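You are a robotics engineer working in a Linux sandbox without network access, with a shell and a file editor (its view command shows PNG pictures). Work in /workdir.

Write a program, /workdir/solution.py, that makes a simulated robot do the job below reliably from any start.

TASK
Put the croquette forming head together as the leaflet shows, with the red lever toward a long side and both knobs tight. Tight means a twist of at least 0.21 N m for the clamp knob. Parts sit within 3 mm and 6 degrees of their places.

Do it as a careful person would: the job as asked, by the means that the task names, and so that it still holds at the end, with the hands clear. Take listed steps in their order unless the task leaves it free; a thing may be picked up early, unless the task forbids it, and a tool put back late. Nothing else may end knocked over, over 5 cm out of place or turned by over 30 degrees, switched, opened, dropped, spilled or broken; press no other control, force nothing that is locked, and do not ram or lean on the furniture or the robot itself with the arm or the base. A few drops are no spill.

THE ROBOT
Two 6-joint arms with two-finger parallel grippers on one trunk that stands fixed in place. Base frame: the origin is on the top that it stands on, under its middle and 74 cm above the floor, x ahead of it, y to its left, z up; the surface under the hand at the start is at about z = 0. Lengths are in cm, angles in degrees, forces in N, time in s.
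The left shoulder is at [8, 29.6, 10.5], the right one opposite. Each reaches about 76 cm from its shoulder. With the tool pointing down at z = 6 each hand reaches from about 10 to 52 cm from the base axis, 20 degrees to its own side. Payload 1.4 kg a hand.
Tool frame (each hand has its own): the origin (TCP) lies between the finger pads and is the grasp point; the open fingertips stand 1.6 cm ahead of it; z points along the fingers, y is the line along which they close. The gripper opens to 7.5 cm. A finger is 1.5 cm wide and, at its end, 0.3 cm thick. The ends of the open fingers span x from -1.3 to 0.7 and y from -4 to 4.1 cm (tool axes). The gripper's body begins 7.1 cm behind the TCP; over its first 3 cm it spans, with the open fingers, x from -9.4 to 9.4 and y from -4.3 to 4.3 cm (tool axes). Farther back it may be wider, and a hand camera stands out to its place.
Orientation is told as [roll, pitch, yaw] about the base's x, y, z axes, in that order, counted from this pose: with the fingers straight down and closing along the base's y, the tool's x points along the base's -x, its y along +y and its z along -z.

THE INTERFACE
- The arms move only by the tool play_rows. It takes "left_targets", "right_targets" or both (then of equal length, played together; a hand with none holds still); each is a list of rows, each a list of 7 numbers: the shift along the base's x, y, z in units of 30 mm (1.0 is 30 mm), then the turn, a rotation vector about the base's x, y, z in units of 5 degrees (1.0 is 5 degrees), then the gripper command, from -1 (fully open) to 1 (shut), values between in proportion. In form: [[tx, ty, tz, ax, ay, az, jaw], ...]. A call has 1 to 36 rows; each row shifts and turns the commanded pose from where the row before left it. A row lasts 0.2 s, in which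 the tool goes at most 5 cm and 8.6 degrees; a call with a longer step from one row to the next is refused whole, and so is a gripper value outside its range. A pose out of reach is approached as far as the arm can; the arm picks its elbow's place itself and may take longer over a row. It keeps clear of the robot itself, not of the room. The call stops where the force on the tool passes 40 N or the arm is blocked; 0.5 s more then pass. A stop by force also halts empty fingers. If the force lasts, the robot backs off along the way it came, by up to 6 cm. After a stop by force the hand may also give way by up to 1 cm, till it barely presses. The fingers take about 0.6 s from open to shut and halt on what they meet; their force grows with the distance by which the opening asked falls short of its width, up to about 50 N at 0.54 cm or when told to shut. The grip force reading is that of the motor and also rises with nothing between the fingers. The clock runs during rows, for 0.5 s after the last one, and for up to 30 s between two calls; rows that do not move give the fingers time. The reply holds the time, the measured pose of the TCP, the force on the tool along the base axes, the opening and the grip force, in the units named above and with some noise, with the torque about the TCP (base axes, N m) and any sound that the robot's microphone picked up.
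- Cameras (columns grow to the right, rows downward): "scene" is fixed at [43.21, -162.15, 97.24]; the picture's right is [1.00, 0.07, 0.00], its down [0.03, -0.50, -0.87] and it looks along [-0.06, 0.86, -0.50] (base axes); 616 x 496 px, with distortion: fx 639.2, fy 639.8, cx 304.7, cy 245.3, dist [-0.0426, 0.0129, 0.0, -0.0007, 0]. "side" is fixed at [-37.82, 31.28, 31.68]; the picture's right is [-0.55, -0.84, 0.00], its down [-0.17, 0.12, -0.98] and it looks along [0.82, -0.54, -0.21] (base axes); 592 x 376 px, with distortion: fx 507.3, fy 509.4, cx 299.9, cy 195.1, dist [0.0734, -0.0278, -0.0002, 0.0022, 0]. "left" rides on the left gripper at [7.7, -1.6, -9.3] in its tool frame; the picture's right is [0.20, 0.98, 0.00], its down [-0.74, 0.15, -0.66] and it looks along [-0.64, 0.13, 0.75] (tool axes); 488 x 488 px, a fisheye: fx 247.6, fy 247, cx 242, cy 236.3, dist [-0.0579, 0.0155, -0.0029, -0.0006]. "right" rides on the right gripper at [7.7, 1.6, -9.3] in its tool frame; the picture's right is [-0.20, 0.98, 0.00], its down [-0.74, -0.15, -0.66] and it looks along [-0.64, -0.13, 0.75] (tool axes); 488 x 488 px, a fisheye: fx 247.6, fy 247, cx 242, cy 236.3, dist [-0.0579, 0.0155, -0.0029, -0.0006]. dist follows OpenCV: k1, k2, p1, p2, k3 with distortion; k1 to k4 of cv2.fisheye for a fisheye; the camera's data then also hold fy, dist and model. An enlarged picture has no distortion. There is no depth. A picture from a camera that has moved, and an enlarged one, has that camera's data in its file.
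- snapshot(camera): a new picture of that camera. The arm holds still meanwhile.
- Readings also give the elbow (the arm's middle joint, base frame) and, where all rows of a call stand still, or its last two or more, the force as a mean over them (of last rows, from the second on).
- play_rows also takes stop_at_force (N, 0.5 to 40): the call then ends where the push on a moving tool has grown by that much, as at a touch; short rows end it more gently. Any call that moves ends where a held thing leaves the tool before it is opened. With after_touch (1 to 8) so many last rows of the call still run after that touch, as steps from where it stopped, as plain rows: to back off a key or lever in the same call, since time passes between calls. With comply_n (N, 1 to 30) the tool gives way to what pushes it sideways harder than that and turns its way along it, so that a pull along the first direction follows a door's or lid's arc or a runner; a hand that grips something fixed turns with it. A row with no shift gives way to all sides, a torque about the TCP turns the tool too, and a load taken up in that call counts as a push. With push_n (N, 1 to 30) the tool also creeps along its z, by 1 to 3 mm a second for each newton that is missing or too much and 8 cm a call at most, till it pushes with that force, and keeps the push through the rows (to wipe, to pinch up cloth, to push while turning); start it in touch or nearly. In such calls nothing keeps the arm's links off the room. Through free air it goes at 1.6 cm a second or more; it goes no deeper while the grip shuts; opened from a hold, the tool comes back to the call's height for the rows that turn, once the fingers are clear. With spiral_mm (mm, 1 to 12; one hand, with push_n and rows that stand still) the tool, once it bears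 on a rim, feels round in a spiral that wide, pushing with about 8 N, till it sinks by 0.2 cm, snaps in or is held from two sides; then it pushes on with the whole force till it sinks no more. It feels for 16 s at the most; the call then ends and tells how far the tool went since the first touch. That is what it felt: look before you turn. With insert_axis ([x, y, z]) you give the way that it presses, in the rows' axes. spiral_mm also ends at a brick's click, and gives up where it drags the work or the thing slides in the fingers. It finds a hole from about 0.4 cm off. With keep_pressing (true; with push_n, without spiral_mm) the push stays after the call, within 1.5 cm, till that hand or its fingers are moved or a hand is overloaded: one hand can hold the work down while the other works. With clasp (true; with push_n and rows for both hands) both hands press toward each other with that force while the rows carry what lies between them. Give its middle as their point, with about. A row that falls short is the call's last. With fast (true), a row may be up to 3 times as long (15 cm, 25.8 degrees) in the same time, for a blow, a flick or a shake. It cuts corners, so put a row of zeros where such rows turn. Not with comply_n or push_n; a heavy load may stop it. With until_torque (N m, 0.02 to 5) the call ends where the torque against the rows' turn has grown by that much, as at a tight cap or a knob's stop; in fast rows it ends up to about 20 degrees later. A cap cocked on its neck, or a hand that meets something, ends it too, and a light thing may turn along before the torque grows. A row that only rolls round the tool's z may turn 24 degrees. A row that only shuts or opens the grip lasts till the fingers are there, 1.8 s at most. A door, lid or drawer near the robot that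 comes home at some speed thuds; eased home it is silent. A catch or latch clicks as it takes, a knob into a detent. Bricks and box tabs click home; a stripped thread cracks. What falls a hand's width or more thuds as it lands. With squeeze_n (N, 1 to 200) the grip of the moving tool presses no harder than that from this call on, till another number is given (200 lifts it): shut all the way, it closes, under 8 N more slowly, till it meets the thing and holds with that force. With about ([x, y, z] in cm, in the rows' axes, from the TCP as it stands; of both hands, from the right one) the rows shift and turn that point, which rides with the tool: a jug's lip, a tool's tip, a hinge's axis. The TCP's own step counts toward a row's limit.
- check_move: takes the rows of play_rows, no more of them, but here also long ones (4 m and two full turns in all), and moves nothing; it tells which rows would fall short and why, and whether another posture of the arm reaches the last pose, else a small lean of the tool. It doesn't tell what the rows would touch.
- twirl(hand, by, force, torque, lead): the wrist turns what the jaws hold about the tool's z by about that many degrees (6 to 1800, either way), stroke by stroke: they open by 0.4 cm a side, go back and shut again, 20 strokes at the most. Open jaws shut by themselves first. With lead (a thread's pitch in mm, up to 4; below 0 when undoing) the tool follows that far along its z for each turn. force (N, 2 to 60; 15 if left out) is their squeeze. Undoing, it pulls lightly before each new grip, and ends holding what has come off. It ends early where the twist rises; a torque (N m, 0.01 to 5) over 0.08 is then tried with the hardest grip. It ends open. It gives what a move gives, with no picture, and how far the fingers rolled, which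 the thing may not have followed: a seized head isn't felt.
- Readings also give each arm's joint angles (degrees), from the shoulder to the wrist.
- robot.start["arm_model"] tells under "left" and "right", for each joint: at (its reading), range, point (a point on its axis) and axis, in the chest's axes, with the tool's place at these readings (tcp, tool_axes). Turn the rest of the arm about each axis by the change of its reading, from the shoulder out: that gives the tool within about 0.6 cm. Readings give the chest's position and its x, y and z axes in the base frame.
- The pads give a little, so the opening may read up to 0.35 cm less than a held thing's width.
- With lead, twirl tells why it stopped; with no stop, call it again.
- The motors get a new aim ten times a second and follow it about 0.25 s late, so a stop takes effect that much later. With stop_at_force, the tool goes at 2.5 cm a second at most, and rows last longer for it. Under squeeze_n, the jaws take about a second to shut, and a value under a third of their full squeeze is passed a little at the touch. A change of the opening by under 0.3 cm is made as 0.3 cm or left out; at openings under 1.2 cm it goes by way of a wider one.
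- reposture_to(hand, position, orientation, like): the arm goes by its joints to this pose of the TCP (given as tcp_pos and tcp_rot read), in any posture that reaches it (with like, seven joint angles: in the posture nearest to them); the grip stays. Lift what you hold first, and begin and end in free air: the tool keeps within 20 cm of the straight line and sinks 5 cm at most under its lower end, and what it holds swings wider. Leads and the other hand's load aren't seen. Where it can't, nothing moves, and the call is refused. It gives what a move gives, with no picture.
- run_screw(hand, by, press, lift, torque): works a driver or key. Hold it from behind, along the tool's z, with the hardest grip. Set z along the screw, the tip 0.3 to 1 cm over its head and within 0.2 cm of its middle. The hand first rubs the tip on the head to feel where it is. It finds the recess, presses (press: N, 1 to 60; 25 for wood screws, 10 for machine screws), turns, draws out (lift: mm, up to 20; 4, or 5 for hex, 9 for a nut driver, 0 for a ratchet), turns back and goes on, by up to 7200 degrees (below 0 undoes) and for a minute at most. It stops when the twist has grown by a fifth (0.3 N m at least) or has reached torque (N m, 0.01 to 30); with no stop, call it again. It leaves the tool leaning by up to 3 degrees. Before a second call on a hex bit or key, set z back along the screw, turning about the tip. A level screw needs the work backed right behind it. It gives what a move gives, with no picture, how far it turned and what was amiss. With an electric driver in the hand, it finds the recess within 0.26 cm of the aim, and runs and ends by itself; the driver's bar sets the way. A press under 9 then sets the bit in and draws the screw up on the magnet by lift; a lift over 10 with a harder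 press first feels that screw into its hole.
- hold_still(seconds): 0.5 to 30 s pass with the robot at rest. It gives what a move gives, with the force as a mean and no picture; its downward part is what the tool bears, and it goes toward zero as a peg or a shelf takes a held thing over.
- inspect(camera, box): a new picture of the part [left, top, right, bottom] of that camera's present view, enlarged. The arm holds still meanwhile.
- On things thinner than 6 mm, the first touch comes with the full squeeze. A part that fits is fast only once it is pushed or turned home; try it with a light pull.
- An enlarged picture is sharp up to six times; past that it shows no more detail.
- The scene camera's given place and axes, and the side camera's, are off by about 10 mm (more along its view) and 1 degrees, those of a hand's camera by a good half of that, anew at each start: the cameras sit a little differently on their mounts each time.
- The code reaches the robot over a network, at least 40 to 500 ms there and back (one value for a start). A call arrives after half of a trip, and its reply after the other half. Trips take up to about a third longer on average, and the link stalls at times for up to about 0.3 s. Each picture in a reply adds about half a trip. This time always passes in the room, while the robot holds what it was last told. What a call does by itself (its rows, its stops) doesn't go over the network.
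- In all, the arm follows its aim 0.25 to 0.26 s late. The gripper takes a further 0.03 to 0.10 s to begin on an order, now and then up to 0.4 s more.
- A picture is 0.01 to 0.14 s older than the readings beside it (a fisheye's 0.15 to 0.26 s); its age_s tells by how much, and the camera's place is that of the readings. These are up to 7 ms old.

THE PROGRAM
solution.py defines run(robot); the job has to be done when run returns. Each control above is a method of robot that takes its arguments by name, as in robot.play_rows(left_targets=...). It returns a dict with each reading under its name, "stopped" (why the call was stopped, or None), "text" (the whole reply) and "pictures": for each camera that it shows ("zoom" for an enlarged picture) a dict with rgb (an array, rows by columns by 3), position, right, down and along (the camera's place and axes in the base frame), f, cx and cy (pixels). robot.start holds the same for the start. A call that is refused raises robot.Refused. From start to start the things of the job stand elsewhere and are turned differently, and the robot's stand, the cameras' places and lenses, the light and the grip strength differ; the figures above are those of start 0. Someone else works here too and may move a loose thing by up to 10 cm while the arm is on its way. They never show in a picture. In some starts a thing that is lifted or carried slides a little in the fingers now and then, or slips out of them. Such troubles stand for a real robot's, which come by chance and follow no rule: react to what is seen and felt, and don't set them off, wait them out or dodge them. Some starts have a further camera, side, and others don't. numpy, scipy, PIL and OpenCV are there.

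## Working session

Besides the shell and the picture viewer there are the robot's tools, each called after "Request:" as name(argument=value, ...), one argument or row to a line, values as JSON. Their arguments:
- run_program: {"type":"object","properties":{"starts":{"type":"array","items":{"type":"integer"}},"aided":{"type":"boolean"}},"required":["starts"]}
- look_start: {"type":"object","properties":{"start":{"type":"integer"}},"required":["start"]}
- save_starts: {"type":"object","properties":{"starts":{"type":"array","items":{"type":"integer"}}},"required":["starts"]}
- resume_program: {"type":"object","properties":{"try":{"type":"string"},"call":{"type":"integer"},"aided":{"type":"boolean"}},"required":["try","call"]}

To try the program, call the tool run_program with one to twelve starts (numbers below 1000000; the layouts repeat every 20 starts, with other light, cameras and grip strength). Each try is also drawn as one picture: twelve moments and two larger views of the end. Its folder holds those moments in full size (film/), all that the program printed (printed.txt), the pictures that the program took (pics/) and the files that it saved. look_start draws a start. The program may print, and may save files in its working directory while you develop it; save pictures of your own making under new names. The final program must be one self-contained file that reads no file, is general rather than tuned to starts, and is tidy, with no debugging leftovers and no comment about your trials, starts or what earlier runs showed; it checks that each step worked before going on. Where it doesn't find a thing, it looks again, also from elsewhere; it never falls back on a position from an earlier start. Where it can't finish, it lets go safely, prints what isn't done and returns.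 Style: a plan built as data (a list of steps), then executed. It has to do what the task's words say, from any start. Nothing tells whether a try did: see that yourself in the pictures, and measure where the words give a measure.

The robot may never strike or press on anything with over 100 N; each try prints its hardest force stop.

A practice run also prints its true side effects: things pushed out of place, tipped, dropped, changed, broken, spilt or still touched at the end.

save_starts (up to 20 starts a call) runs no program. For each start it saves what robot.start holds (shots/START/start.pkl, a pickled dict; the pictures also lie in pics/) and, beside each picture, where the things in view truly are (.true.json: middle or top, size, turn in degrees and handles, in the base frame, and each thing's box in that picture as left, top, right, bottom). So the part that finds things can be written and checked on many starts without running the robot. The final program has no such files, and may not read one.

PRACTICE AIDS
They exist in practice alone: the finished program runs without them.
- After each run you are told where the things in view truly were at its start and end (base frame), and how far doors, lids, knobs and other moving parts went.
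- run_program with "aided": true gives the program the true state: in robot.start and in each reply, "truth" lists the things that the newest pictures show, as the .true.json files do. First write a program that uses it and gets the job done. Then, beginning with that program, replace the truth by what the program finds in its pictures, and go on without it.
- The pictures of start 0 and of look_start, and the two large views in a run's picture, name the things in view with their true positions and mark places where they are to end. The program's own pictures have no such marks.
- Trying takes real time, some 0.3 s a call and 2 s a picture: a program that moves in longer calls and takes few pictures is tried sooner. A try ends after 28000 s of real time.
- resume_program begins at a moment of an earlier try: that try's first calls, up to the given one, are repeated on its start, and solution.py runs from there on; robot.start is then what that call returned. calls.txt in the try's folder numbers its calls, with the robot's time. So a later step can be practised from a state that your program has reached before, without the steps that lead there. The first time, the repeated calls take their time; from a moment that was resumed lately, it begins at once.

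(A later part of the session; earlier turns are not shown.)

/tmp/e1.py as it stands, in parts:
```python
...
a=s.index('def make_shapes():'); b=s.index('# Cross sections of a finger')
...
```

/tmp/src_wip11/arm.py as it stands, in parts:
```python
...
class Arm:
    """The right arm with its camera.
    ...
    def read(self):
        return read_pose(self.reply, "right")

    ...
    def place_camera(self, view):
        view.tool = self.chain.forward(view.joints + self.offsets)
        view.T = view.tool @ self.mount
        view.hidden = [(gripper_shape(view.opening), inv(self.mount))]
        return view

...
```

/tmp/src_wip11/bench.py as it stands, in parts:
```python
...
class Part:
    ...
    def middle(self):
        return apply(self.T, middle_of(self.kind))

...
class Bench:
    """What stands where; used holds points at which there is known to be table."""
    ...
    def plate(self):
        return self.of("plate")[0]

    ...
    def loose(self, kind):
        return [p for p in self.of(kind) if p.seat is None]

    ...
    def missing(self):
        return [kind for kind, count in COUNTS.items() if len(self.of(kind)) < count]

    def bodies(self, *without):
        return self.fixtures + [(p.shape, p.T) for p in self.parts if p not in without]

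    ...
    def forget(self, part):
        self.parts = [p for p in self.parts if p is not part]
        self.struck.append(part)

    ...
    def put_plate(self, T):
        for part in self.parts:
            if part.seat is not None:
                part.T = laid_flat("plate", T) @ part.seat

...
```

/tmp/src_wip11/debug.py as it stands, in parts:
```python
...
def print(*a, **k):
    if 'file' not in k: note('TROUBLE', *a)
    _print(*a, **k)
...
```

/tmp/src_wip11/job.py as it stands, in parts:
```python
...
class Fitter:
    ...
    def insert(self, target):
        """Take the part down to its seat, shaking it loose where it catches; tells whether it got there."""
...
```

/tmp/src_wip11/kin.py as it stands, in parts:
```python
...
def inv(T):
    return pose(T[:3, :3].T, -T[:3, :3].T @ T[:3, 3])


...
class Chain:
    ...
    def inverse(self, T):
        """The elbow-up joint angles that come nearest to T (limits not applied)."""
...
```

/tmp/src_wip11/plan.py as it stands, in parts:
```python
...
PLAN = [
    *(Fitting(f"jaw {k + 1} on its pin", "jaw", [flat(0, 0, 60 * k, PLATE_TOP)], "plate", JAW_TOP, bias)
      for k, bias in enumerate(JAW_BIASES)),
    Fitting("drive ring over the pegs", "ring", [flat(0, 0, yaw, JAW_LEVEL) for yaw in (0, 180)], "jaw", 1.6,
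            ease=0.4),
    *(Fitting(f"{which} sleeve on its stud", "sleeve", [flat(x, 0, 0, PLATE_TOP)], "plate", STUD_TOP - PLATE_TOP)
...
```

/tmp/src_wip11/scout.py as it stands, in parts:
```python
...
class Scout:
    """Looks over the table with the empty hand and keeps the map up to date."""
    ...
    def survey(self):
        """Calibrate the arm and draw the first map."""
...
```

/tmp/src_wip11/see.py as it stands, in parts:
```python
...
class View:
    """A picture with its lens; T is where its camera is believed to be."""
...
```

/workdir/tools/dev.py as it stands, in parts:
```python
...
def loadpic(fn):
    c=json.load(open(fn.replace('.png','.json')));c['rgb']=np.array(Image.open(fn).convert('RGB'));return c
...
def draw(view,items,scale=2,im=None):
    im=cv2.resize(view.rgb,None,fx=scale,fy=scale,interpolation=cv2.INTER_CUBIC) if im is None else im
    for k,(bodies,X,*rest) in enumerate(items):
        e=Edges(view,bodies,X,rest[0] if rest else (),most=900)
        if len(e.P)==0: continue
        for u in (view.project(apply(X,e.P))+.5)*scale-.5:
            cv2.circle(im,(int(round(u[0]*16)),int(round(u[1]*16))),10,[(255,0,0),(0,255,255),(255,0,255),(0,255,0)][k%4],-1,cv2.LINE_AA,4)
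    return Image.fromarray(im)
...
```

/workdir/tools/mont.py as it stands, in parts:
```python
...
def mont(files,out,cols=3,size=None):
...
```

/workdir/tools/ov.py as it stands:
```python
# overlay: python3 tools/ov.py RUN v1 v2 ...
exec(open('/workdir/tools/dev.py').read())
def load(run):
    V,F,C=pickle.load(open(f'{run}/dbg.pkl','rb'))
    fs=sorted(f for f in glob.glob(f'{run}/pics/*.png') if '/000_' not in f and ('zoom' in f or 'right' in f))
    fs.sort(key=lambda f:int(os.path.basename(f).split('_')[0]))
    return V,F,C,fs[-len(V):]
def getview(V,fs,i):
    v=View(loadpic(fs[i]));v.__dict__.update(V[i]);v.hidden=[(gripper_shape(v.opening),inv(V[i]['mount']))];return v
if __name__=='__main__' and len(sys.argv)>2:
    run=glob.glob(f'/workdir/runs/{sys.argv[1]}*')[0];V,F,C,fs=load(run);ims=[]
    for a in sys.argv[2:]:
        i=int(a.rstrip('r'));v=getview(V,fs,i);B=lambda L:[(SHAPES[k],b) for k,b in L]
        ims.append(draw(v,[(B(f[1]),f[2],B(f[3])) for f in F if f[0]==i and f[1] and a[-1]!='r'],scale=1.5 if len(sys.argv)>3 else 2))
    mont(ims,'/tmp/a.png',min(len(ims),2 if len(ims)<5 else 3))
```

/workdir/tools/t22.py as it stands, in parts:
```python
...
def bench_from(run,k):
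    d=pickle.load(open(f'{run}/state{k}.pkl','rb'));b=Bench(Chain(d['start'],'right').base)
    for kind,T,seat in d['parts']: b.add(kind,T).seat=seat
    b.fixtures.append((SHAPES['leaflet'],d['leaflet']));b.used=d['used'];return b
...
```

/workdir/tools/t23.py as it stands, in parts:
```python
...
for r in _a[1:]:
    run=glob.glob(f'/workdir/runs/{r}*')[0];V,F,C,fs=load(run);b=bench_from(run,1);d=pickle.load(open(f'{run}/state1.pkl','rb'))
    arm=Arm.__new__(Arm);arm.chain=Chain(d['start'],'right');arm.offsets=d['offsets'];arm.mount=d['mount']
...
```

```bash
cd /workdir; cat src/debug.py src/drop.py; cat tools/t35.py; diff /tmp/src_bak10/find.py /tmp/src_wip11/find.py; cat tools/dev.py | head -60
```

```text
# ================= development layer (not part of the final program)
import pickle as _pk, time as _time, traceback as _tb, os as _os
np.set_printoptions(precision=2, suppress=True, linewidth=220)
_LOG = open('log.txt', 'w'); _T0 = _time.time(); _VIEWS = []; _FITS = []; _DEG = np.array([1, 1, 1, 57.3, 57.3, 57.3]); _ST = {'n': 0, 'job': None, 'truth': []}
tilt_of = lambda T: np.degrees(np.arccos(min(1.0, abs(T[2, 2]))))
def note(*a):
    print('%4d %4.0f' % (_ST['n'], _time.time() - _T0), *a, file=_LOG, flush=True)
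class _Robot:
    def __init__(s, r): s.r = r; s.start = r.start; s.Refused = r.Refused; s.calls = []; s.C = read_pose(r.start, 'right'); s.chain = Chain(r.start, 'right') if 'arm_model' in r.start else Chain(_pk.load(open(RESUME, 'rb'))['start'], 'right')
    def __getattr__(s, n):
        def f(**k):
            r = getattr(s.r, n)(**k); _ST['n'] += 1
            for row in k.get('right_targets', ()):
                s.C = pose(turn(np.radians(5 * np.array(row[3:6]))) @ s.C[:3, :3], s.C[:3, 3] + 3 * np.array(row[:3]))
            if r.get('stopped') or 'out of reach' in r.get('text', ''): s.C = read_pose(r, 'right')
            r['cmd'] = np.degrees(s.chain.inverse(s.C))
            s.calls.append((n, {a: b for a, b in k.items() if 'targets' not in a}, {a: b for a, b in r.items() if a not in ('pictures', 'text')}))
            odd = [l for l in r.get('text', '').split('\n') if l.strip() and not l.startswith(('t:', 'left_', 'right_', 'chest', 'right joints allow', 'left joints allow'))]
            if odd and n not in ('inspect', 'snapshot'): note('TEXT', [l[:400] for l in odd])
            if _ST['n'] >= STOP_AT: raise KeyError('stop')
            if r.get('stopped'): note('STOPPED', r['stopped'][:90], r.get('right_tcp_pos'), 'w', r.get('right_grip_width'))
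            if np.linalg.norm(r.get('right_force', 0)) > 15: note('FORCE', r['right_force'])
            return r
        return f
_look = Arm.look
def _look2(s, box=None):
    v = _look(s, box); v.id = len(_VIEWS)
    _VIEWS.append({k: x for k, x in v.__dict__.items() if k not in ('rgb', 'image', 'field', 'hidden')} | {'n': _ST['n'], 'mount': s.mount}); return v
Arm.look = _look2
_NAME = {id(s): k for k, s in SHAPES.items()}
_fit_edges = fit_edges
def fit_edges(view, bodies, X, spread, others=(), reach=10, prior=None, rivals=None):
    f = _fit_edges(view, bodies, X, spread, others, reach, prior, rivals)
    if _ST.get('rec') and hasattr(view, 'id'):
        nm = lambda B: [(_NAME.get(id(s)), b) for s, b in B if id(s) in _NAME]
        _FITS.append((view.id, nm(bodies), f.X, nm(others), f.share, X if prior is None else prior, spread))
        note('   fit v%d %s share %.2f n %d' % (view.id, _NAME.get(id(bodies[0][0])), f.share, f.count), gap(X if prior is None else prior, f.X) * _DEG)
    return f
def _wrap(cls, name, after=None, before=None):
    old = getattr(cls, name)
    def f(s, *a, **k):
        if before: before(s, *a, **k)
        r = old(s, *a, **k)
        if after: after(s, r, *a, **k)
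        return r
    setattr(cls, name, f)
def _base(A, B): return np.r_[B[:3, 3] - A[:3, 3], np.degrees(turn_of(B[:3, :3] @ A[:3, :3].T))]
_F = lambda arm: np.array(arm.reply.get('right_force'))
def _quiet(cls, name):
    old = getattr(cls, name)
    def f(*a, **k):
        was = _ST.get('rec'); _ST['rec'] = False
        try: return old(*a, **k)
        finally: _ST['rec'] = was
    setattr(cls, name, f)
for _c, _n in ((Bench, 'detect'), (Bench, 'review'), (Scout, 'survey'), (Scout, 'find_plate_again')): _quiet(_c, _n)
_wrap(Arm, 'settle', lambda s, r, T, *a: note('   settle', _base(T, s.tool()), _F(s), 'q', np.degrees(s.chain.inverse(s.read())).round(), 'cmd-q', (s.reply['cmd'] - np.degrees(s.chain.inverse(s.read()))).round(1)))
_wrap(Arm, 'calibrate', lambda s, r, S, F, P: note('calibrate', len(S), len(F), np.degrees(s.offsets), gap(s.given_mount, s.mount) * _DEG, 'rms', np.array([gap(s.chain.forward(q + s.offsets) @ s.mount, r @ inv(f.X)) for q, f in S]).std(0) * _DEG))
_wrap(Arm, 'lower', lambda s, r, T: note('   lower', _base(T, s.tool()), _F(s)))
_wrap(Arm, 'touch_down', lambda s, r, m: note('   touched', s.tool()[:3, 3], s.goal()[:3, 3], _F(s)))
_wrap(Hand, 'pick', lambda s, r, g, w: note('  picked w %.2f' % s.arm.opening(), 'hold vs plan', gap(inv(g.hand), s.hold) * _DEG), lambda s, g, w: note('  pick', g.part.kind, 'cost %.1f' % g.cost, 'az/r', np.array(s.arm.polar(g.part.middle())), 'q', np.degrees(s.arm.joints(g.part.T @ g.hand)).round(), 'lean %.0f' % tilt_of(g.hand)))
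_wrap(Hand, 'slid_hold', lambda s, r, *a: note('  SLID?', gap(s.hold, r) * _DEG))
_wrap(Hand, 'set_down', None, lambda s, T: note('  SETDOWN', s.part.kind, T[:2, 3]))
_wrap(Fitter, 'level', lambda s, r, T: note('  level', gap(T, s.arm.tool() @ s.hand.hold) * _DEG, _F(s.arm)))
_wrap(Fitter, 'insert', None, lambda s, T: note('  insert'))
_wrap(Fitter, 'check_seat', None, lambda s, *a: note('  check'))
_wrap(Screwer, 'sight_knob', lambda s, r, *a: note('  KNOB height %.2f' % r, 'plate', s.bench.plate.T[:2, 3], round(yaw_of(s.bench.plate.T), 1)))
_wrap(Screwer, 'run_down', lambda s, r, *a: note('  RUN %.2f' % r, 'w', s.arm.opening()))
_wrap(Screwer, 'tighten', lambda s, r, f, st, idle: note('  TIGHTEN', r, 'idle %.2f' % idle, np.array([c[2]['right_ft_torque'][2] for c in _ST['robot'].calls[_ST['t0']:]])), lambda s, *a: _ST.update(t0=len(_ST['robot'].calls)))
_wrap(Bench, 'forget', None, lambda s, p: note('  FORGET', p.kind, p.middle()))
_wrap(Bench, 'add', lambda s, p, *a: note('  part', p.kind, p.middle()[:2], round(yaw_of(p.T))))
_wrap(Scout, 'search', lambda s, r, p: note('SEARCHED', s.bench.missing()), lambda s, p: note('SEARCH', p))
_wrap(Scout, 'survey', lambda s, r: note('SURVEYED', s.bench.missing()))
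_wrap(Scout, 'find_plate_again', lambda s, r: note('REPLATE', gap(_ST['pl'], s.bench.plate.T) * _DEG), lambda s: _ST.update(pl=s.bench.plate.T))
def _stock(job, step, troubled):
    if job.bench.parts and not troubled: _save(job, PLAN.index(step))
    note('STEP', PLAN.index(step), step.name, 'AGAIN' * troubled)
_wrap(Job, 'take_stock', None, _stock)
_misalignment = misalignment
def misalignment(kind, miss):
    r = _misalignment(kind, miss); note('  MISS %.3f' % r, miss * _DEG); return r
_print = print
def print(*a, **k):
    if 'file' not in k: note('TROUBLE', *a)
    _print(*a, **k)
def _save(job, k):
    a, b = job.arm, job.bench
    _pk.dump(dict(offsets=a.offsets, mount=a.mount, given=a.given_mount, aim=a.aim, asked=a.asked, parts=[(p.kind, p.T, p.seat) for p in b.parts], done={n: b.parts.index(p) for n, p in job.done.items() if p in b.parts}, leaflet=b.fixtures[1][1], used=b.used, n=_ST['n'], start={k: x for k, x in _ST['start'].items() if k != 'pictures'} | {'pictures': {'right': _ST['start']['pictures']['right']}}), open('state%d.pkl' % k, 'wb'))
def _restore(robot, fn):
    d = _pk.load(open(fn, 'rb')); robot.start = _ST['start'] = d['start']; job = Job(robot); a, b = job.arm, job.bench
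    a.offsets, a.mount, a.aim, a.asked = d['offsets'], d['mount'], d['aim'], d['asked']
    for kind, T, seat in d['parts']: b.add(kind, T).seat = seat
    job.done = {n: b.parts[i] for n, i in d['done'].items()}
    b.fixtures.append((SHAPES['leaflet'], d['leaflet'])); b.used = d['used']; _ST['n'] = d['n']
    a.reply = robot.hold_still(seconds=0.5)
    return job
RESUME = None; SKIP = (); STOP_AT = 10**9
_run = run
def run(robot):
    robot = _ST['robot'] = _Robot(robot); _ST['start'] = robot.start; _ST['rec'] = True
    PLAN[:] = [s for k, s in enumerate(PLAN) if k not in SKIP]
    try:
        if RESUME:
            job = _restore(robot, RESUME); job.work(); job.withdraw(); print([s.name for s in job.pending()])
        else: _run(robot)
    except Exception as e:
        note('FAILED', repr(e), _tb.format_exc()[-900:]); print('FAILED', repr(e))
    print('calls', _ST['n'], 'time', round(_time.time() - _T0), 'cpu', round(_time.process_time()), 'MB', __import__('resource').getrusage(0).ru_maxrss // 1000)
    _pk.dump((_VIEWS, _FITS, robot.calls), open('dbg.pkl', 'wb'))

# dev hook: open the jaws in mid-carry
_DROP = {'armed': False, 'steps': None}
_pj = Arm.play_joints
def _pj2(s, path, **k):
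    if _DROP['armed'] and len(path) > 6:
        _DROP['armed'] = False
        n = max(1, int(len(path) * _DROP['rng'].uniform(0.0, DROP_UPTO)))
        _pj(s, path[:n], **k)
        s.asked = s.opening() + 1.5
        _pj(s, path[n:n + 4], **k)
        note('DROPPED at', s.tool()[:3, 3], 'plate', _ST['job'].bench.plate.T[:2, 3])
        s.asked = 0.0
        _pj(s, path[n + 3:n + 4], **k)
        raise Halted('dropped')
    _pj(s, path, **k)
Arm.play_joints = _pj2
def _stock2(job, step, troubled):
    _ST['job'], _ST['step'] = job, step
    if _DROP['steps'] is None:
        _DROP['rng'] = rng = np.random.default_rng(int(abs(_ST['start']['right_tcp_pos'][0] * 1000 + _ST['start']['right_force'][0] * 77 + _ST['start']['left_force'][1] * 1300)))
        kinds = rng.choice(DROP_KINDS, DROP_COUNT, replace=False)
        _DROP['steps'] = {rng.choice([s.name for s in PLAN if getattr(s, 'kind', '') == k]) for k in kinds}
        note('WILL DROP', _DROP['steps'])
_wrap(Job, 'take_stock', None, _stock2)
def _arm_drop(hand, T):
    if _ST['step'].name in _DROP['steps']:
        _DROP['steps'].discard(_ST['step'].name); _DROP['armed'] = True
_wrap(Hand, 'carry', None, _arm_drop)
# sprawl search: t35.py RUN stateK kind n0 n1 x y
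import sys,time
_b=sys.argv[:];sys.argv=sys.argv[:1]
exec(open('/workdir/tools/t22.py').read())
run=glob.glob(f'/workdir/runs/{_b[1]}*')[0];V,F,C,fs=load(run);b=bench_from(run,_b[2]);kind=_b[3];c=np.array([float(_b[6]),float(_b[7]),0])
for p in b.loose(kind):
    if kind!='jaw' or np.linalg.norm(p.middle()-c)<9: b.forget(p)
views=[getview(V,fs,i) for i,d in enumerate(V) if int(_b[4])<=d['n']<=int(_b[5]) and d['fisheye'] is not None]
def worth(v):
    q=apply(inv(v.T),c); return np.linalg.norm(q)**2/max(q[2],1e-3)
near=sorted(views,key=worth)[:4];print(len(views),[round(worth(v)) for v in sorted(views,key=worth)])
out=[];rng=np.random.default_rng(0)
for rest in [(t,0) for t in tilts_of(kind)]+JAW_RESTS*(kind=='jaw'):
    t=time.time();T=find_sprawled(near,kind,rest,c,b.relief(),rng);e=b.evidence(views,kind,T)
    print(rest,'%.0fs'%(time.time()-t),apply(T,middle_of(kind)),T[:3,2],'tilt %.0f'%np.degrees(np.arccos(T[2,2])),'minz %.2f'%apply(T,SHAPES[kind].points)[:,2].min(),'w %.2f share %.2f'%(e.weight,e.share));out.append((e.share,T))
out.sort(key=lambda o:-o[0])
mont([draw(v,[([(SHAPES[kind],T)],inv(v.T)) for _,T in out[:2][::-1]],1.5) for v in near],'/tmp/a.png',2)
10a11,14
> # A jaw can come to rest on any of its three sides, or on the edge of one and on its peg; as (tilt, side).
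> JAW_SIDES = (10, 120, -120)
> JAW_RESTS = [*((90, side) for side in JAW_SIDES), *zip((145, 120, 120), JAW_SIDES)]
> SPRAWL = 10.0
41,42c45,46
< def resting(kind, x, y, heading, tilt=0):
<     """The pose of a part that rests on the table with its middle at x, y."""
---
> def resting(kind, x, y, heading, tilt=0, side=0):
>     """The pose of a part on the table with its middle at x, y, tilted onto the side that faces that way in it."""
45c49
<     T = flat(x, y, heading) @ pose(turn([0, np.radians(tilt), 0])) @ pose(p=-middle_of(kind))
---
>     T = flat(x, y, heading) @ pose(turn([0, np.radians(tilt), 0]) @ about_z(-side)) @ pose(p=-middle_of(kind))
161,165c165,169
< def vote(views, shape, poses, blur):
<     """How well the shape's edges agree with all the pictures, for each of the poses."""
<     pick = np.linspace(0, len(shape.points) - 1, 110).astype(int)
<     ends = np.r_[shape.points[pick], shape.points[pick] + 0.2 * shape.tangents[pick]]
<     scores = np.zeros(len(poses))
---
> def vote(views, points, tangents, poses, blur):
>     """How well the edge points agree with all the pictures, for each of the poses."""
>     if len(poses) > 5000:
>         return np.concatenate([vote(views, points, tangents, some, blur) for some in np.array_split(poses, 8)])
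>     ends, scores = np.r_[points, points + 0.2 * tangents], np.zeros(len(poses))
169c173
<         uv, ahead = uv[:, :len(pick)], uv[:, len(pick):]
---
>         uv, ahead = uv[:, :len(points)], uv[:, len(points):]
176a181,214
> def thinned(points, tangents, count):
>     chosen = np.linspace(0, len(points) - 1, count).astype(int)
>     return points[chosen], tangents[chosen]
> 
> 
> def jostled(poses, spread, rng):
>     """The poses, each shifted and turned at random; spread is per axis of its own frame."""
>     d = rng.normal(0, spread, (len(poses), 6))
>     moves = np.tile(np.eye(4), (len(poses), 1, 1))
>     moves[:, :3, :3], moves[:, :3, 3] = Rotation.from_rotvec(d[:, 3:]).as_matrix(), d[:, :3]
>     return poses @ moves
> 
> 
> def find_sprawled(views, kind, rest, centre, relief, rng):
>     """Likely poses of a part that has come down near the centre in about that rest, maybe on top of other things."""
>     shape, T = SHAPES[kind], resting(kind, 0, 0, 0, *rest)
>     [(_, body)], middle = about_middle(kind, T)
>     eye = apply(inv(T), 100 * UP)
>     points, tangents = shape.edges(eye)
>     shown = ~shape.blocks(points, eye, -0.035)
>     edges = thinned(apply(body, points[shown]), tangents[shown] @ body[:3, :3].T, 48)
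>     places = centre * (1, 1, 0) + rng.uniform(-SPRAWL, SPRAWL, (100000, 3)) * (1, 1, 0)
>     below = relief.under(places, round(np.linalg.norm(edges[0], axis=1).mean()))
>     places[:, 2] = np.minimum(below, STUD_TOP) * rng.uniform(-0.5, 1, len(places)).clip(0)
>     poses = np.tile(middle, (len(places), 1, 1))
>     poses[:, :3, 3] += places
>     poses = jostled(poses, [0, 0, 0, 0, 0, 10], rng)
>     poses[below > 0] = jostled(poses[below > 0], [0, 0, 0, 0.2, 0.2, 0], rng)
>     for blur, survivors, step in ((10, 1500, 0.6), (8, 700, 0.45), (6, 400, 0.3), (4, 200, 0.2), (4, 100, 0.1)):
>         poses = poses[np.argsort(-vote(views, *edges, poses, blur))[:survivors]]
>         poses = np.vstack([poses, jostled(np.repeat(poses, 20, axis=0), step * np.repeat([1, 0.25], 3), rng)])
>     return poses[vote(views, *edges, poses, 3).argmax()] @ body
> 
> 
179c217
<     shape, rough = SHAPES["leaflet"], []
---
>     edges, rough = thinned(SHAPES["leaflet"].points, SHAPES["leaflet"].tangents, 110), []
183c221
<         scores = vote(views, shape, poses, 8)
---
>         scores = vote(views, *edges, poses, 8)
187c225
<     return poses[vote(views, shape, poses, 3).argmax()]
---
>     return poses[vote(views, *edges, poses, 3).argmax()]
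import json,pickle,glob,sys,os
sys.path.insert(0,'/workdir/tools')
for _f in ['kin','shapes','see','find','arm','bench','grasp','plan','scout','hand','job']: exec(open(f'/workdir/src/{_f}.py').read())
from PIL import Image
from mont import mont
np.set_printoptions(precision=3,suppress=True,linewidth=200)
def loadpic(fn):
    c=json.load(open(fn.replace('.png','.json')));c['rgb']=np.array(Image.open(fn).convert('RGB'));return c
def truth(s):
    th={}
    for f in glob.glob(f'/workdir/shots/{s%20}/pics/*.true.json'):
        for t in json.load(open(f))['things']: th[(t['name'],tuple(t['centre']))]=t
    return list(th.values())
def draw(view,items,scale=2,im=None):
    im=cv2.resize(view.rgb,None,fx=scale,fy=scale,interpolation=cv2.INTER_CUBIC) if im is None else im
    for k,(bodies,X,*rest) in enumerate(items):
        e=Edges(view,bodies,X,rest[0] if rest else (),most=900)
        if len(e.P)==0: continue
        for u in (view.project(apply(X,e.P))+.5)*scale-.5:
            cv2.circle(im,(int(round(u[0]*16)),int(round(u[1]*16))),10,[(255,0,0),(0,255,255),(255,0,255),(0,255,0)][k%4],-1,cv2.LINE_AA,4)
    return Image.fromarray(im)
I4=np.eye(4)
KIND={'forming head plate':'plate','iris jaw':'jaw','drive ring':'ring','bridge plate':'bridge','spacer sleeve':'sleeve','clamp knob':'knob','dough nozzle':'nozzle','filling tube':'tube'}
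def true_pose(t):
    k=KIND[t['name']];T=flat(*t['centre'][:2],t['yaw'])
    return T@flat(*{'jaw':(-3.0,-.85),'ring':(0,2.15)}.get(k,(0,0)))
def mkview(d):
    v=View.__new__(View);v.__dict__.update(d);v.image=cv2.GaussianBlur(((v.rgb.astype(np.float32)+8)/128)**GAMMA,(0,0),.7);v.field=(None,None);v.hidden=[];return v
def mkarm(model,chest,given):
    a=Arm.__new__(Arm);a.chain=Chain({'arm_model':model,'chest position':chest},'right');a.given_mount=a.mount=given;a.offsets=np.zeros(6);return a
```

```bash
cd /workdir; cat > /tmp/m.py <<'E'
import sys
sys.path.insert(0,'/workdir/tools')
from mont import mont
from PIL import Image
import glob
fs=sorted(glob.glob('/workdir/runs/033_start104/pics/*.png'))
sel=[f for f in fs if 250<=int(f.split('/')[-1].split('_')[0])<=293]
print([f.split('/')[-1] for f in sel])
mont([Image.open(f).convert('RGB').resize((488,488)) for f in sel[-12:]],'/tmp/a.png',4)
E
python3 /tmp/m.py; cat tools/mont.py; cat tools/t22.py
```

```text
['254_zoom.png', '257_right.png', '258_zoom.png', '260_zoom.png', '262_zoom.png', '269_zoom.png', '274_right.png', '276_right.png', '278_right.png', '281_right.png', '283_right.png', '285_right.png', '287_right.png', '289_right.png', '291_right.png', '293_right.png']
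import sys
from PIL import Image, ImageDraw
def mont(files,out,cols=3,size=None):
    ims=[Image.open(f).convert('RGB') if isinstance(f,str) else f for f in files]
    if size: ims=[i.resize((size,int(i.height*size/i.width)),Image.LANCZOS) for i in ims]
    w=max(i.width for i in ims);h=max(i.height for i in ims)
    W=Image.new('RGB',(w*min(cols,len(ims)),h*((len(ims)+cols-1)//cols)))
    for k,i in enumerate(ims):
        W.paste(i,((k%cols)*w,(k//cols)*h))
        if isinstance(files[k],str): ImageDraw.Draw(W).text(((k%cols)*w+3,(k//cols)*h+3),files[k].split('/')[-1],fill=(255,255,0))
    W.save(out)
if __name__=='__main__':
    a=sys.argv[1:]
    mont(a[3:],a[0],int(a[1]),int(a[2]) or None)
# replay detection: python3 tools/t22.py RUN stateK kind views...
import sys,time
_a=sys.argv[:];sys.argv=sys.argv[:1]
exec(open('/workdir/tools/ov.py').read())
def bench_from(run,k):
    d=pickle.load(open(f'{run}/state{k}.pkl','rb'));b=Bench(Chain(d['start'],'right').base)
    for kind,T,seat in d['parts']: b.add(kind,T).seat=seat
    b.fixtures.append((SHAPES['leaflet'],d['leaflet']));b.used=d['used'];return b
if __name__=='__main__' and len(_a)>3:
    run=glob.glob(f'/workdir/runs/{_a[1]}*')[0];V,F,C,fs=load(run);b=bench_from(run,_a[2]);kind=_a[3]
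    for p in b.loose(kind): b.forget(p)
    views=[getview(V,fs,int(i)) for i in _a[4:]]
    ev=Bench.evidence
    def ev2(s,views,kind,T,*w):
        e=ev(s,views,kind,T,*w)
        if e.share>.36: print('  ',kind,apply(e.T,middle_of(kind)),round(e.T[2,2]),round(heading_of(e.T)),'w %.2f share %.2f sup %.2f'%(e.weight,e.share,e.share*e.weight/(e.weight+.2)))
        return e
    Bench.evidence=ev2;t=time.time();b.detect(views,LIKELY,True);print('t',time.time()-t,[(p.middle(),round(p.T[2,2])) for p in b.loose(kind)])
    ims=[draw(v,[([(s,B) for s,B in b.bodies()[1:]],inv(v.T))],1.5) for v in views[:6]]
    mont(ims,'/tmp/a.png',3)
```

View /tmp/a.png

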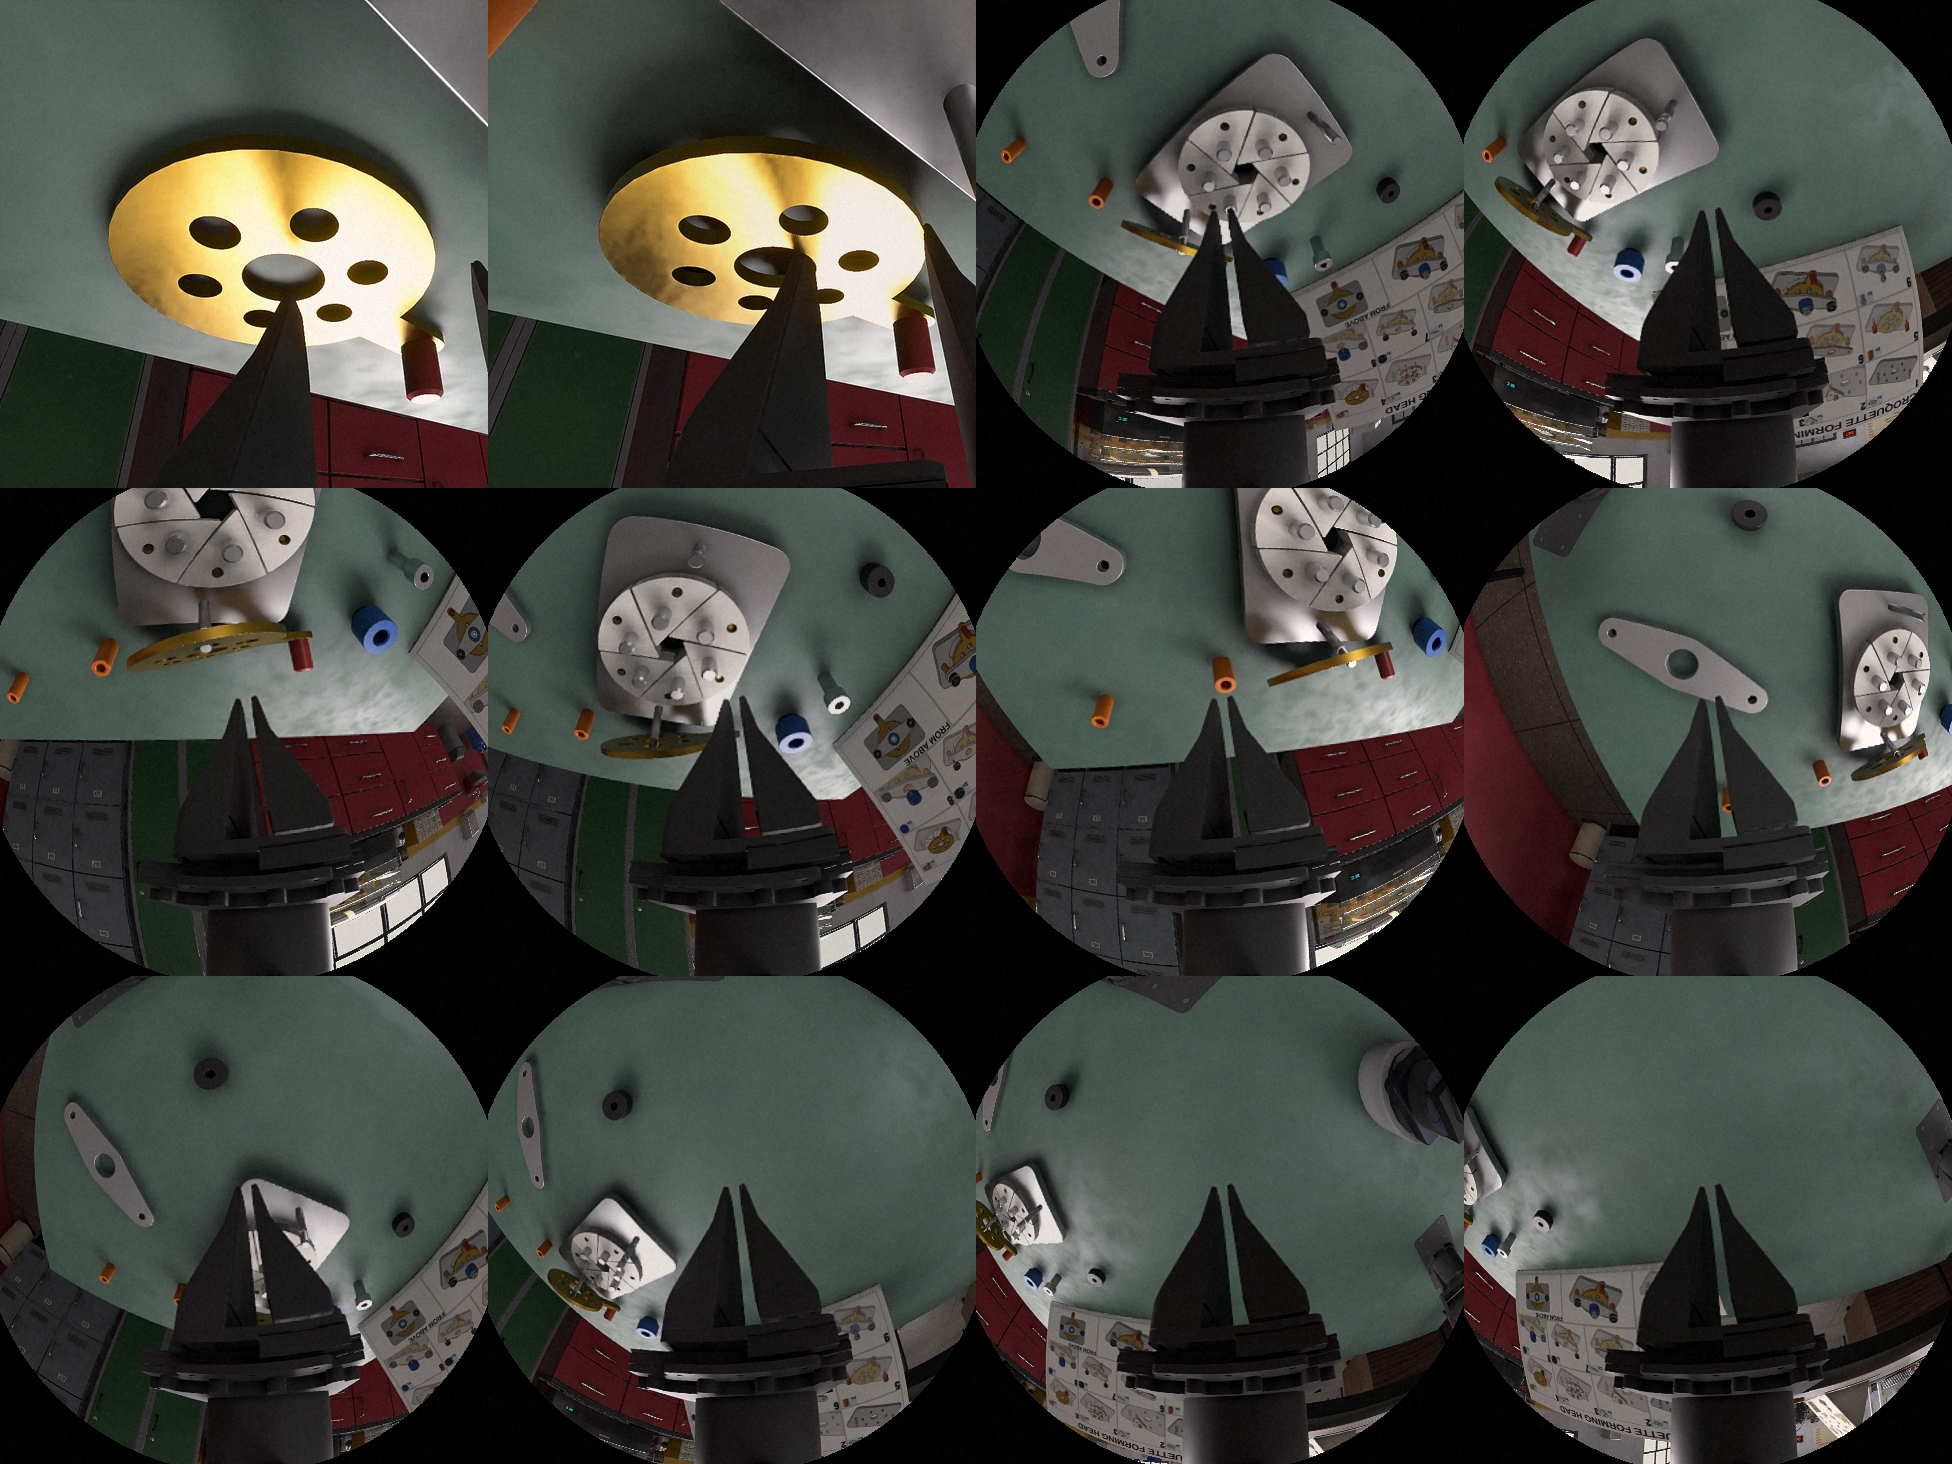

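Request:
save_starts(
  starts=[104],
)

```text
shots/104: start.pkl, pics/000_scene.true.json, pics/000_right.true.json, pics/000_left.true.json, pics/000_side.true.json
```

```bash
cd /workdir; cat tools/ov.py; cat runs/033_start104/pics/278_right.json; ls runs/033_start104/pics/*.png | head -30 | xargs -n1 basename | tr '\n' ' '; df -h /workdir | tail -1; free -g | head -2
```

```text
# overlay: python3 tools/ov.py RUN v1 v2 ...
exec(open('/workdir/tools/dev.py').read())
def load(run):
    V,F,C=pickle.load(open(f'{run}/dbg.pkl','rb'))
    fs=sorted(f for f in glob.glob(f'{run}/pics/*.png') if '/000_' not in f and ('zoom' in f or 'right' in f))
    fs.sort(key=lambda f:int(os.path.basename(f).split('_')[0]))
    return V,F,C,fs[-len(V):]
def getview(V,fs,i):
    v=View(loadpic(fs[i]));v.__dict__.update(V[i]);v.hidden=[(gripper_shape(v.opening),inv(V[i]['mount']))];return v
if __name__=='__main__' and len(sys.argv)>2:
    run=glob.glob(f'/workdir/runs/{sys.argv[1]}*')[0];V,F,C,fs=load(run);ims=[]
    for a in sys.argv[2:]:
        i=int(a.rstrip('r'));v=getview(V,fs,i);B=lambda L:[(SHAPES[k],b) for k,b in L]
        ims.append(draw(v,[(B(f[1]),f[2],B(f[3])) for f in F if f[0]==i and f[1] and a[-1]!='r'],scale=1.5 if len(sys.argv)>3 else 2))
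    mont(ims,'/tmp/a.png',min(len(ims),2 if len(ims)<5 else 3))
{"position": [44.72, -30.36, 17.98], "right": [0.5456, 0.8278, 0.131], "down": [0.3507, -0.3675, 0.8614], "along": [0.7612, -0.424, -0.4908], "f": 247.6, "cx": 242.0, "cy": 236.3, "fy": 247.0, "dist": [-0.0579, 0.0155, -0.0029, -0.0006], "model": "fisheye", "age_s": 0.247}000_left.png 000_right.png 000_scene.png 000_side.png 005_zoom.png 009_zoom.png 013_right.png 016_right.png 018_right.png 021_right.png 023_right.png 026_right.png 028_right.png 031_right.png 034_zoom.png 036_zoom.png 039_zoom.png 041_zoom.png 044_zoom.png 046_zoom.png 049_zoom.png 051_zoom.png 054_right.png 056_right.png 059_right.png 061_right.png 064_right.png 066_right.png 070_right.png 071_zoom.png /dev/vda        252G  9.7G   72G  12% /
               total        used        free      shared  buff/cache   available
Mem:               3           0           3           0           0           3
```

```bash
cd /workdir; cat > tools/t36.py <<'E'
# builds the sprawl case of a final-build run from its pictures
import sys;sys.argv=sys.argv[:1]
exec(open('/workdir/tools/t22.py').read())
run='/workdir/runs/033_start104'
class R: start=pickle.load(open('/workdir/shots/104/start.pkl','rb'))
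fs=[f for f in sorted(glob.glob(run+'/pics/*.png')) if '/000_' not in f];it=iter(fs)
arm=Arm(R);bench=Bench(arm.chain.base);sc=Scout(arm,bench);op=[0.6]
def mk(f):
    v=View(loadpic(f));v.joints=arm.chain.inverse(v.read@inv(arm.given_mount)) if v.fisheye is not None else None
    if v.joints is None:
        c=json.load(open(f.replace('.png','.json')));v.joints=None
    return v
print(json.load(open(fs[0].replace('.png','.json'))))
E
python3 tools/t36.py; sed -n 1,12p runs/033_start104/calls.txt
```

```text
{'position': [23.48, -23.8, 23.85], 'right': [-0.0516, 0.998, -0.0365], 'down': [0.8635, 0.0628, 0.5004], 'along': [0.5016, -0.0056, -0.865], 'f': 350.1, 'cx': 238.6, 'cy': 119.7, 'age_s': 0.238}
1 5.5 s play_rows
2 6.8 s play_rows
3 9.7 s play_rows
4 10.1 s inspect
5 11.8 s play_rows
6 14.9 s play_rows
7 15.2 s inspect
8 16.9 s play_rows
9 19.2 s play_rows
10 19.5 s snapshot
11 23.3 s play_rows
12 23.7 s snapshot
```

```bash
cd /workdir; cat > tools/t36.py <<'E'
# builds sprawl cases -> /workdir/cases/*.pkl
import sys;sys.argv=sys.argv[:1]
exec(open('/workdir/tools/t22.py').read())
os.makedirs('/workdir/cases',exist_ok=True)
def dump(name,b,views,kind,c,arm):
    d=dict(parts=[(p.kind,p.T,p.seat) for p in b.parts],leaflet=b.fixtures[1][1],used=b.used,kind=kind,c=np.array(c,float),arm=arm,
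           views=[{k:x for k,x in v.__dict__.items() if k not in('image','field','hidden')} for v in views])
    pickle.dump(d,open(f'/workdir/cases/{name}.pkl','wb'))
def from_dev(r,k,kind,n0,n1,c):
    run=glob.glob(f'/workdir/runs/{r}*')[0];V,F,C,fs=load(run);b=bench_from(run,k);c=np.r_[c,0];d=pickle.load(open(f'{run}/state{k}.pkl','rb'))
    for p in b.loose(kind):
        if kind!='jaw' or np.linalg.norm(p.middle()-c)<9: b.forget(p)
    views=[getview(V,fs,i) for i,d_ in enumerate(V) if n0<=d_['n']<=n1 and d_['fisheye'] is not None]
    dump(r,b,views,kind,c,dict(start=d['start'],offsets=d['offsets'],mount=d['mount']))
from_dev('032_start99',4,'jaw',158,198,(42.7,3.4))
from_dev('032_start55',6,'ring',230,270,(45,-26))
run='/workdir/runs/033_start104'
class R: start=pickle.load(open('/workdir/shots/104/start.pkl','rb'))
fs=[f for f in sorted(glob.glob(run+'/pics/*.png')) if '/000_' not in f];it=iter(fs)
arm=Arm(R);bench=Bench(arm.chain.base);sc=Scout(arm,bench);op=[0.6]
def mk(f):
    v=View(loadpic(f));v.joints=arm.chain.inverse(v.read@inv(arm.given_mount));v.opening=op[0];return arm.place_camera(v)
arm.look=lambda box=None: mk(next(it))
def go(T,opening=0.6): op[0]=opening
sc.go=go
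sc.survey();print(bench.missing(),np.degrees(arm.offsets))
for k,p in enumerate(bench.loose('jaw')): p.seat=PLAN[k].seats[0]
views=[mk(f) for f in fs if 274<=int(os.path.basename(f)[:3])<=317]
bench.put_plate(bench.plate.T)
for p in bench.loose('ring'): bench.forget(p)
dump('033_start104',bench,views,'ring',(54,-36,0),dict(start={k:x for k,x in R.start.items() if k!='pictures'}|{'pictures':{'right':R.start['pictures']['right']}},offsets=arm.offsets,mount=arm.mount))
mont([draw(v,[(bench.bodies()[1:],inv(v.T))],1.5) for v in views[:4]],'/tmp/a.png',2)
E
time python3 tools/t36.py; grep -n "STOPPED\|SEARCH \|picked\|pick " runs/032_start55/log.txt | tail -12 | cut -c1-220;  grep -n "STOPPED\|SEARCH \|picked\|pick " runs/032_start99/log.txt | tail -12 | cut -c1-220
```

```text
[] [ 0.     0.226 -0.019  3.789 -2.394  0.773]
244: 235  711 SEARCH [ 42.87 -28.48  11.9 ]
248: 269  817 SEARCH [ 43.25 -24.38   0.  ]
253: 307  923 SEARCH [21.45 12.34 12.04]
255: 339 1001 SEARCH [ 43.27 -24.6    0.  ]
260: 377 1089 SEARCH [25.92 10.52 12.3 ]
262: 411 1181 SEARCH [ 43.29 -24.69   0.  ]
267: 447 1282 SEARCH [17.02 13.8  12.22]
269: 481 1360 SEARCH [ 43.28 -24.57   0.  ]
274: 519 1472 SEARCH [21.62 12.48 12.03]
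276: 551 1562 SEARCH [ 43.26 -24.61   0.  ]
281: 589 1676 SEARCH [25.9  10.66 12.05]
283: 623 1768 SEARCH [ 43.26 -24.65   0.  ]
196: 256  734 SEARCH [21.57 12.27 11.92]
198: 288  803 SEARCH [ 40.58 -14.02   0.  ]
203: 326  889 SEARCH [25.83 10.48 12.04]
205: 360  998 SEARCH [ 40.57 -14.07   0.  ]
210: 396 1077 SEARCH [17.19 13.71 11.95]
212: 430 1167 SEARCH [ 40.62 -13.98   0.  ]
217: 468 1275 SEARCH [21.57 12.29 11.97]
219: 500 1366 SEARCH [ 40.56 -14.02   0.  ]
224: 538 1468 SEARCH [25.98 10.54 12.07]
226: 572 1545 SEARCH [ 40.58 -14.07   0.  ]
231: 608 1625 SEARCH [17.11 13.82 11.94]
233: 642 1696 SEARCH [ 40.57 -14.01   0.  ]
real	0m37.970s
user	0m37.808s
sys	0m0.304s
```

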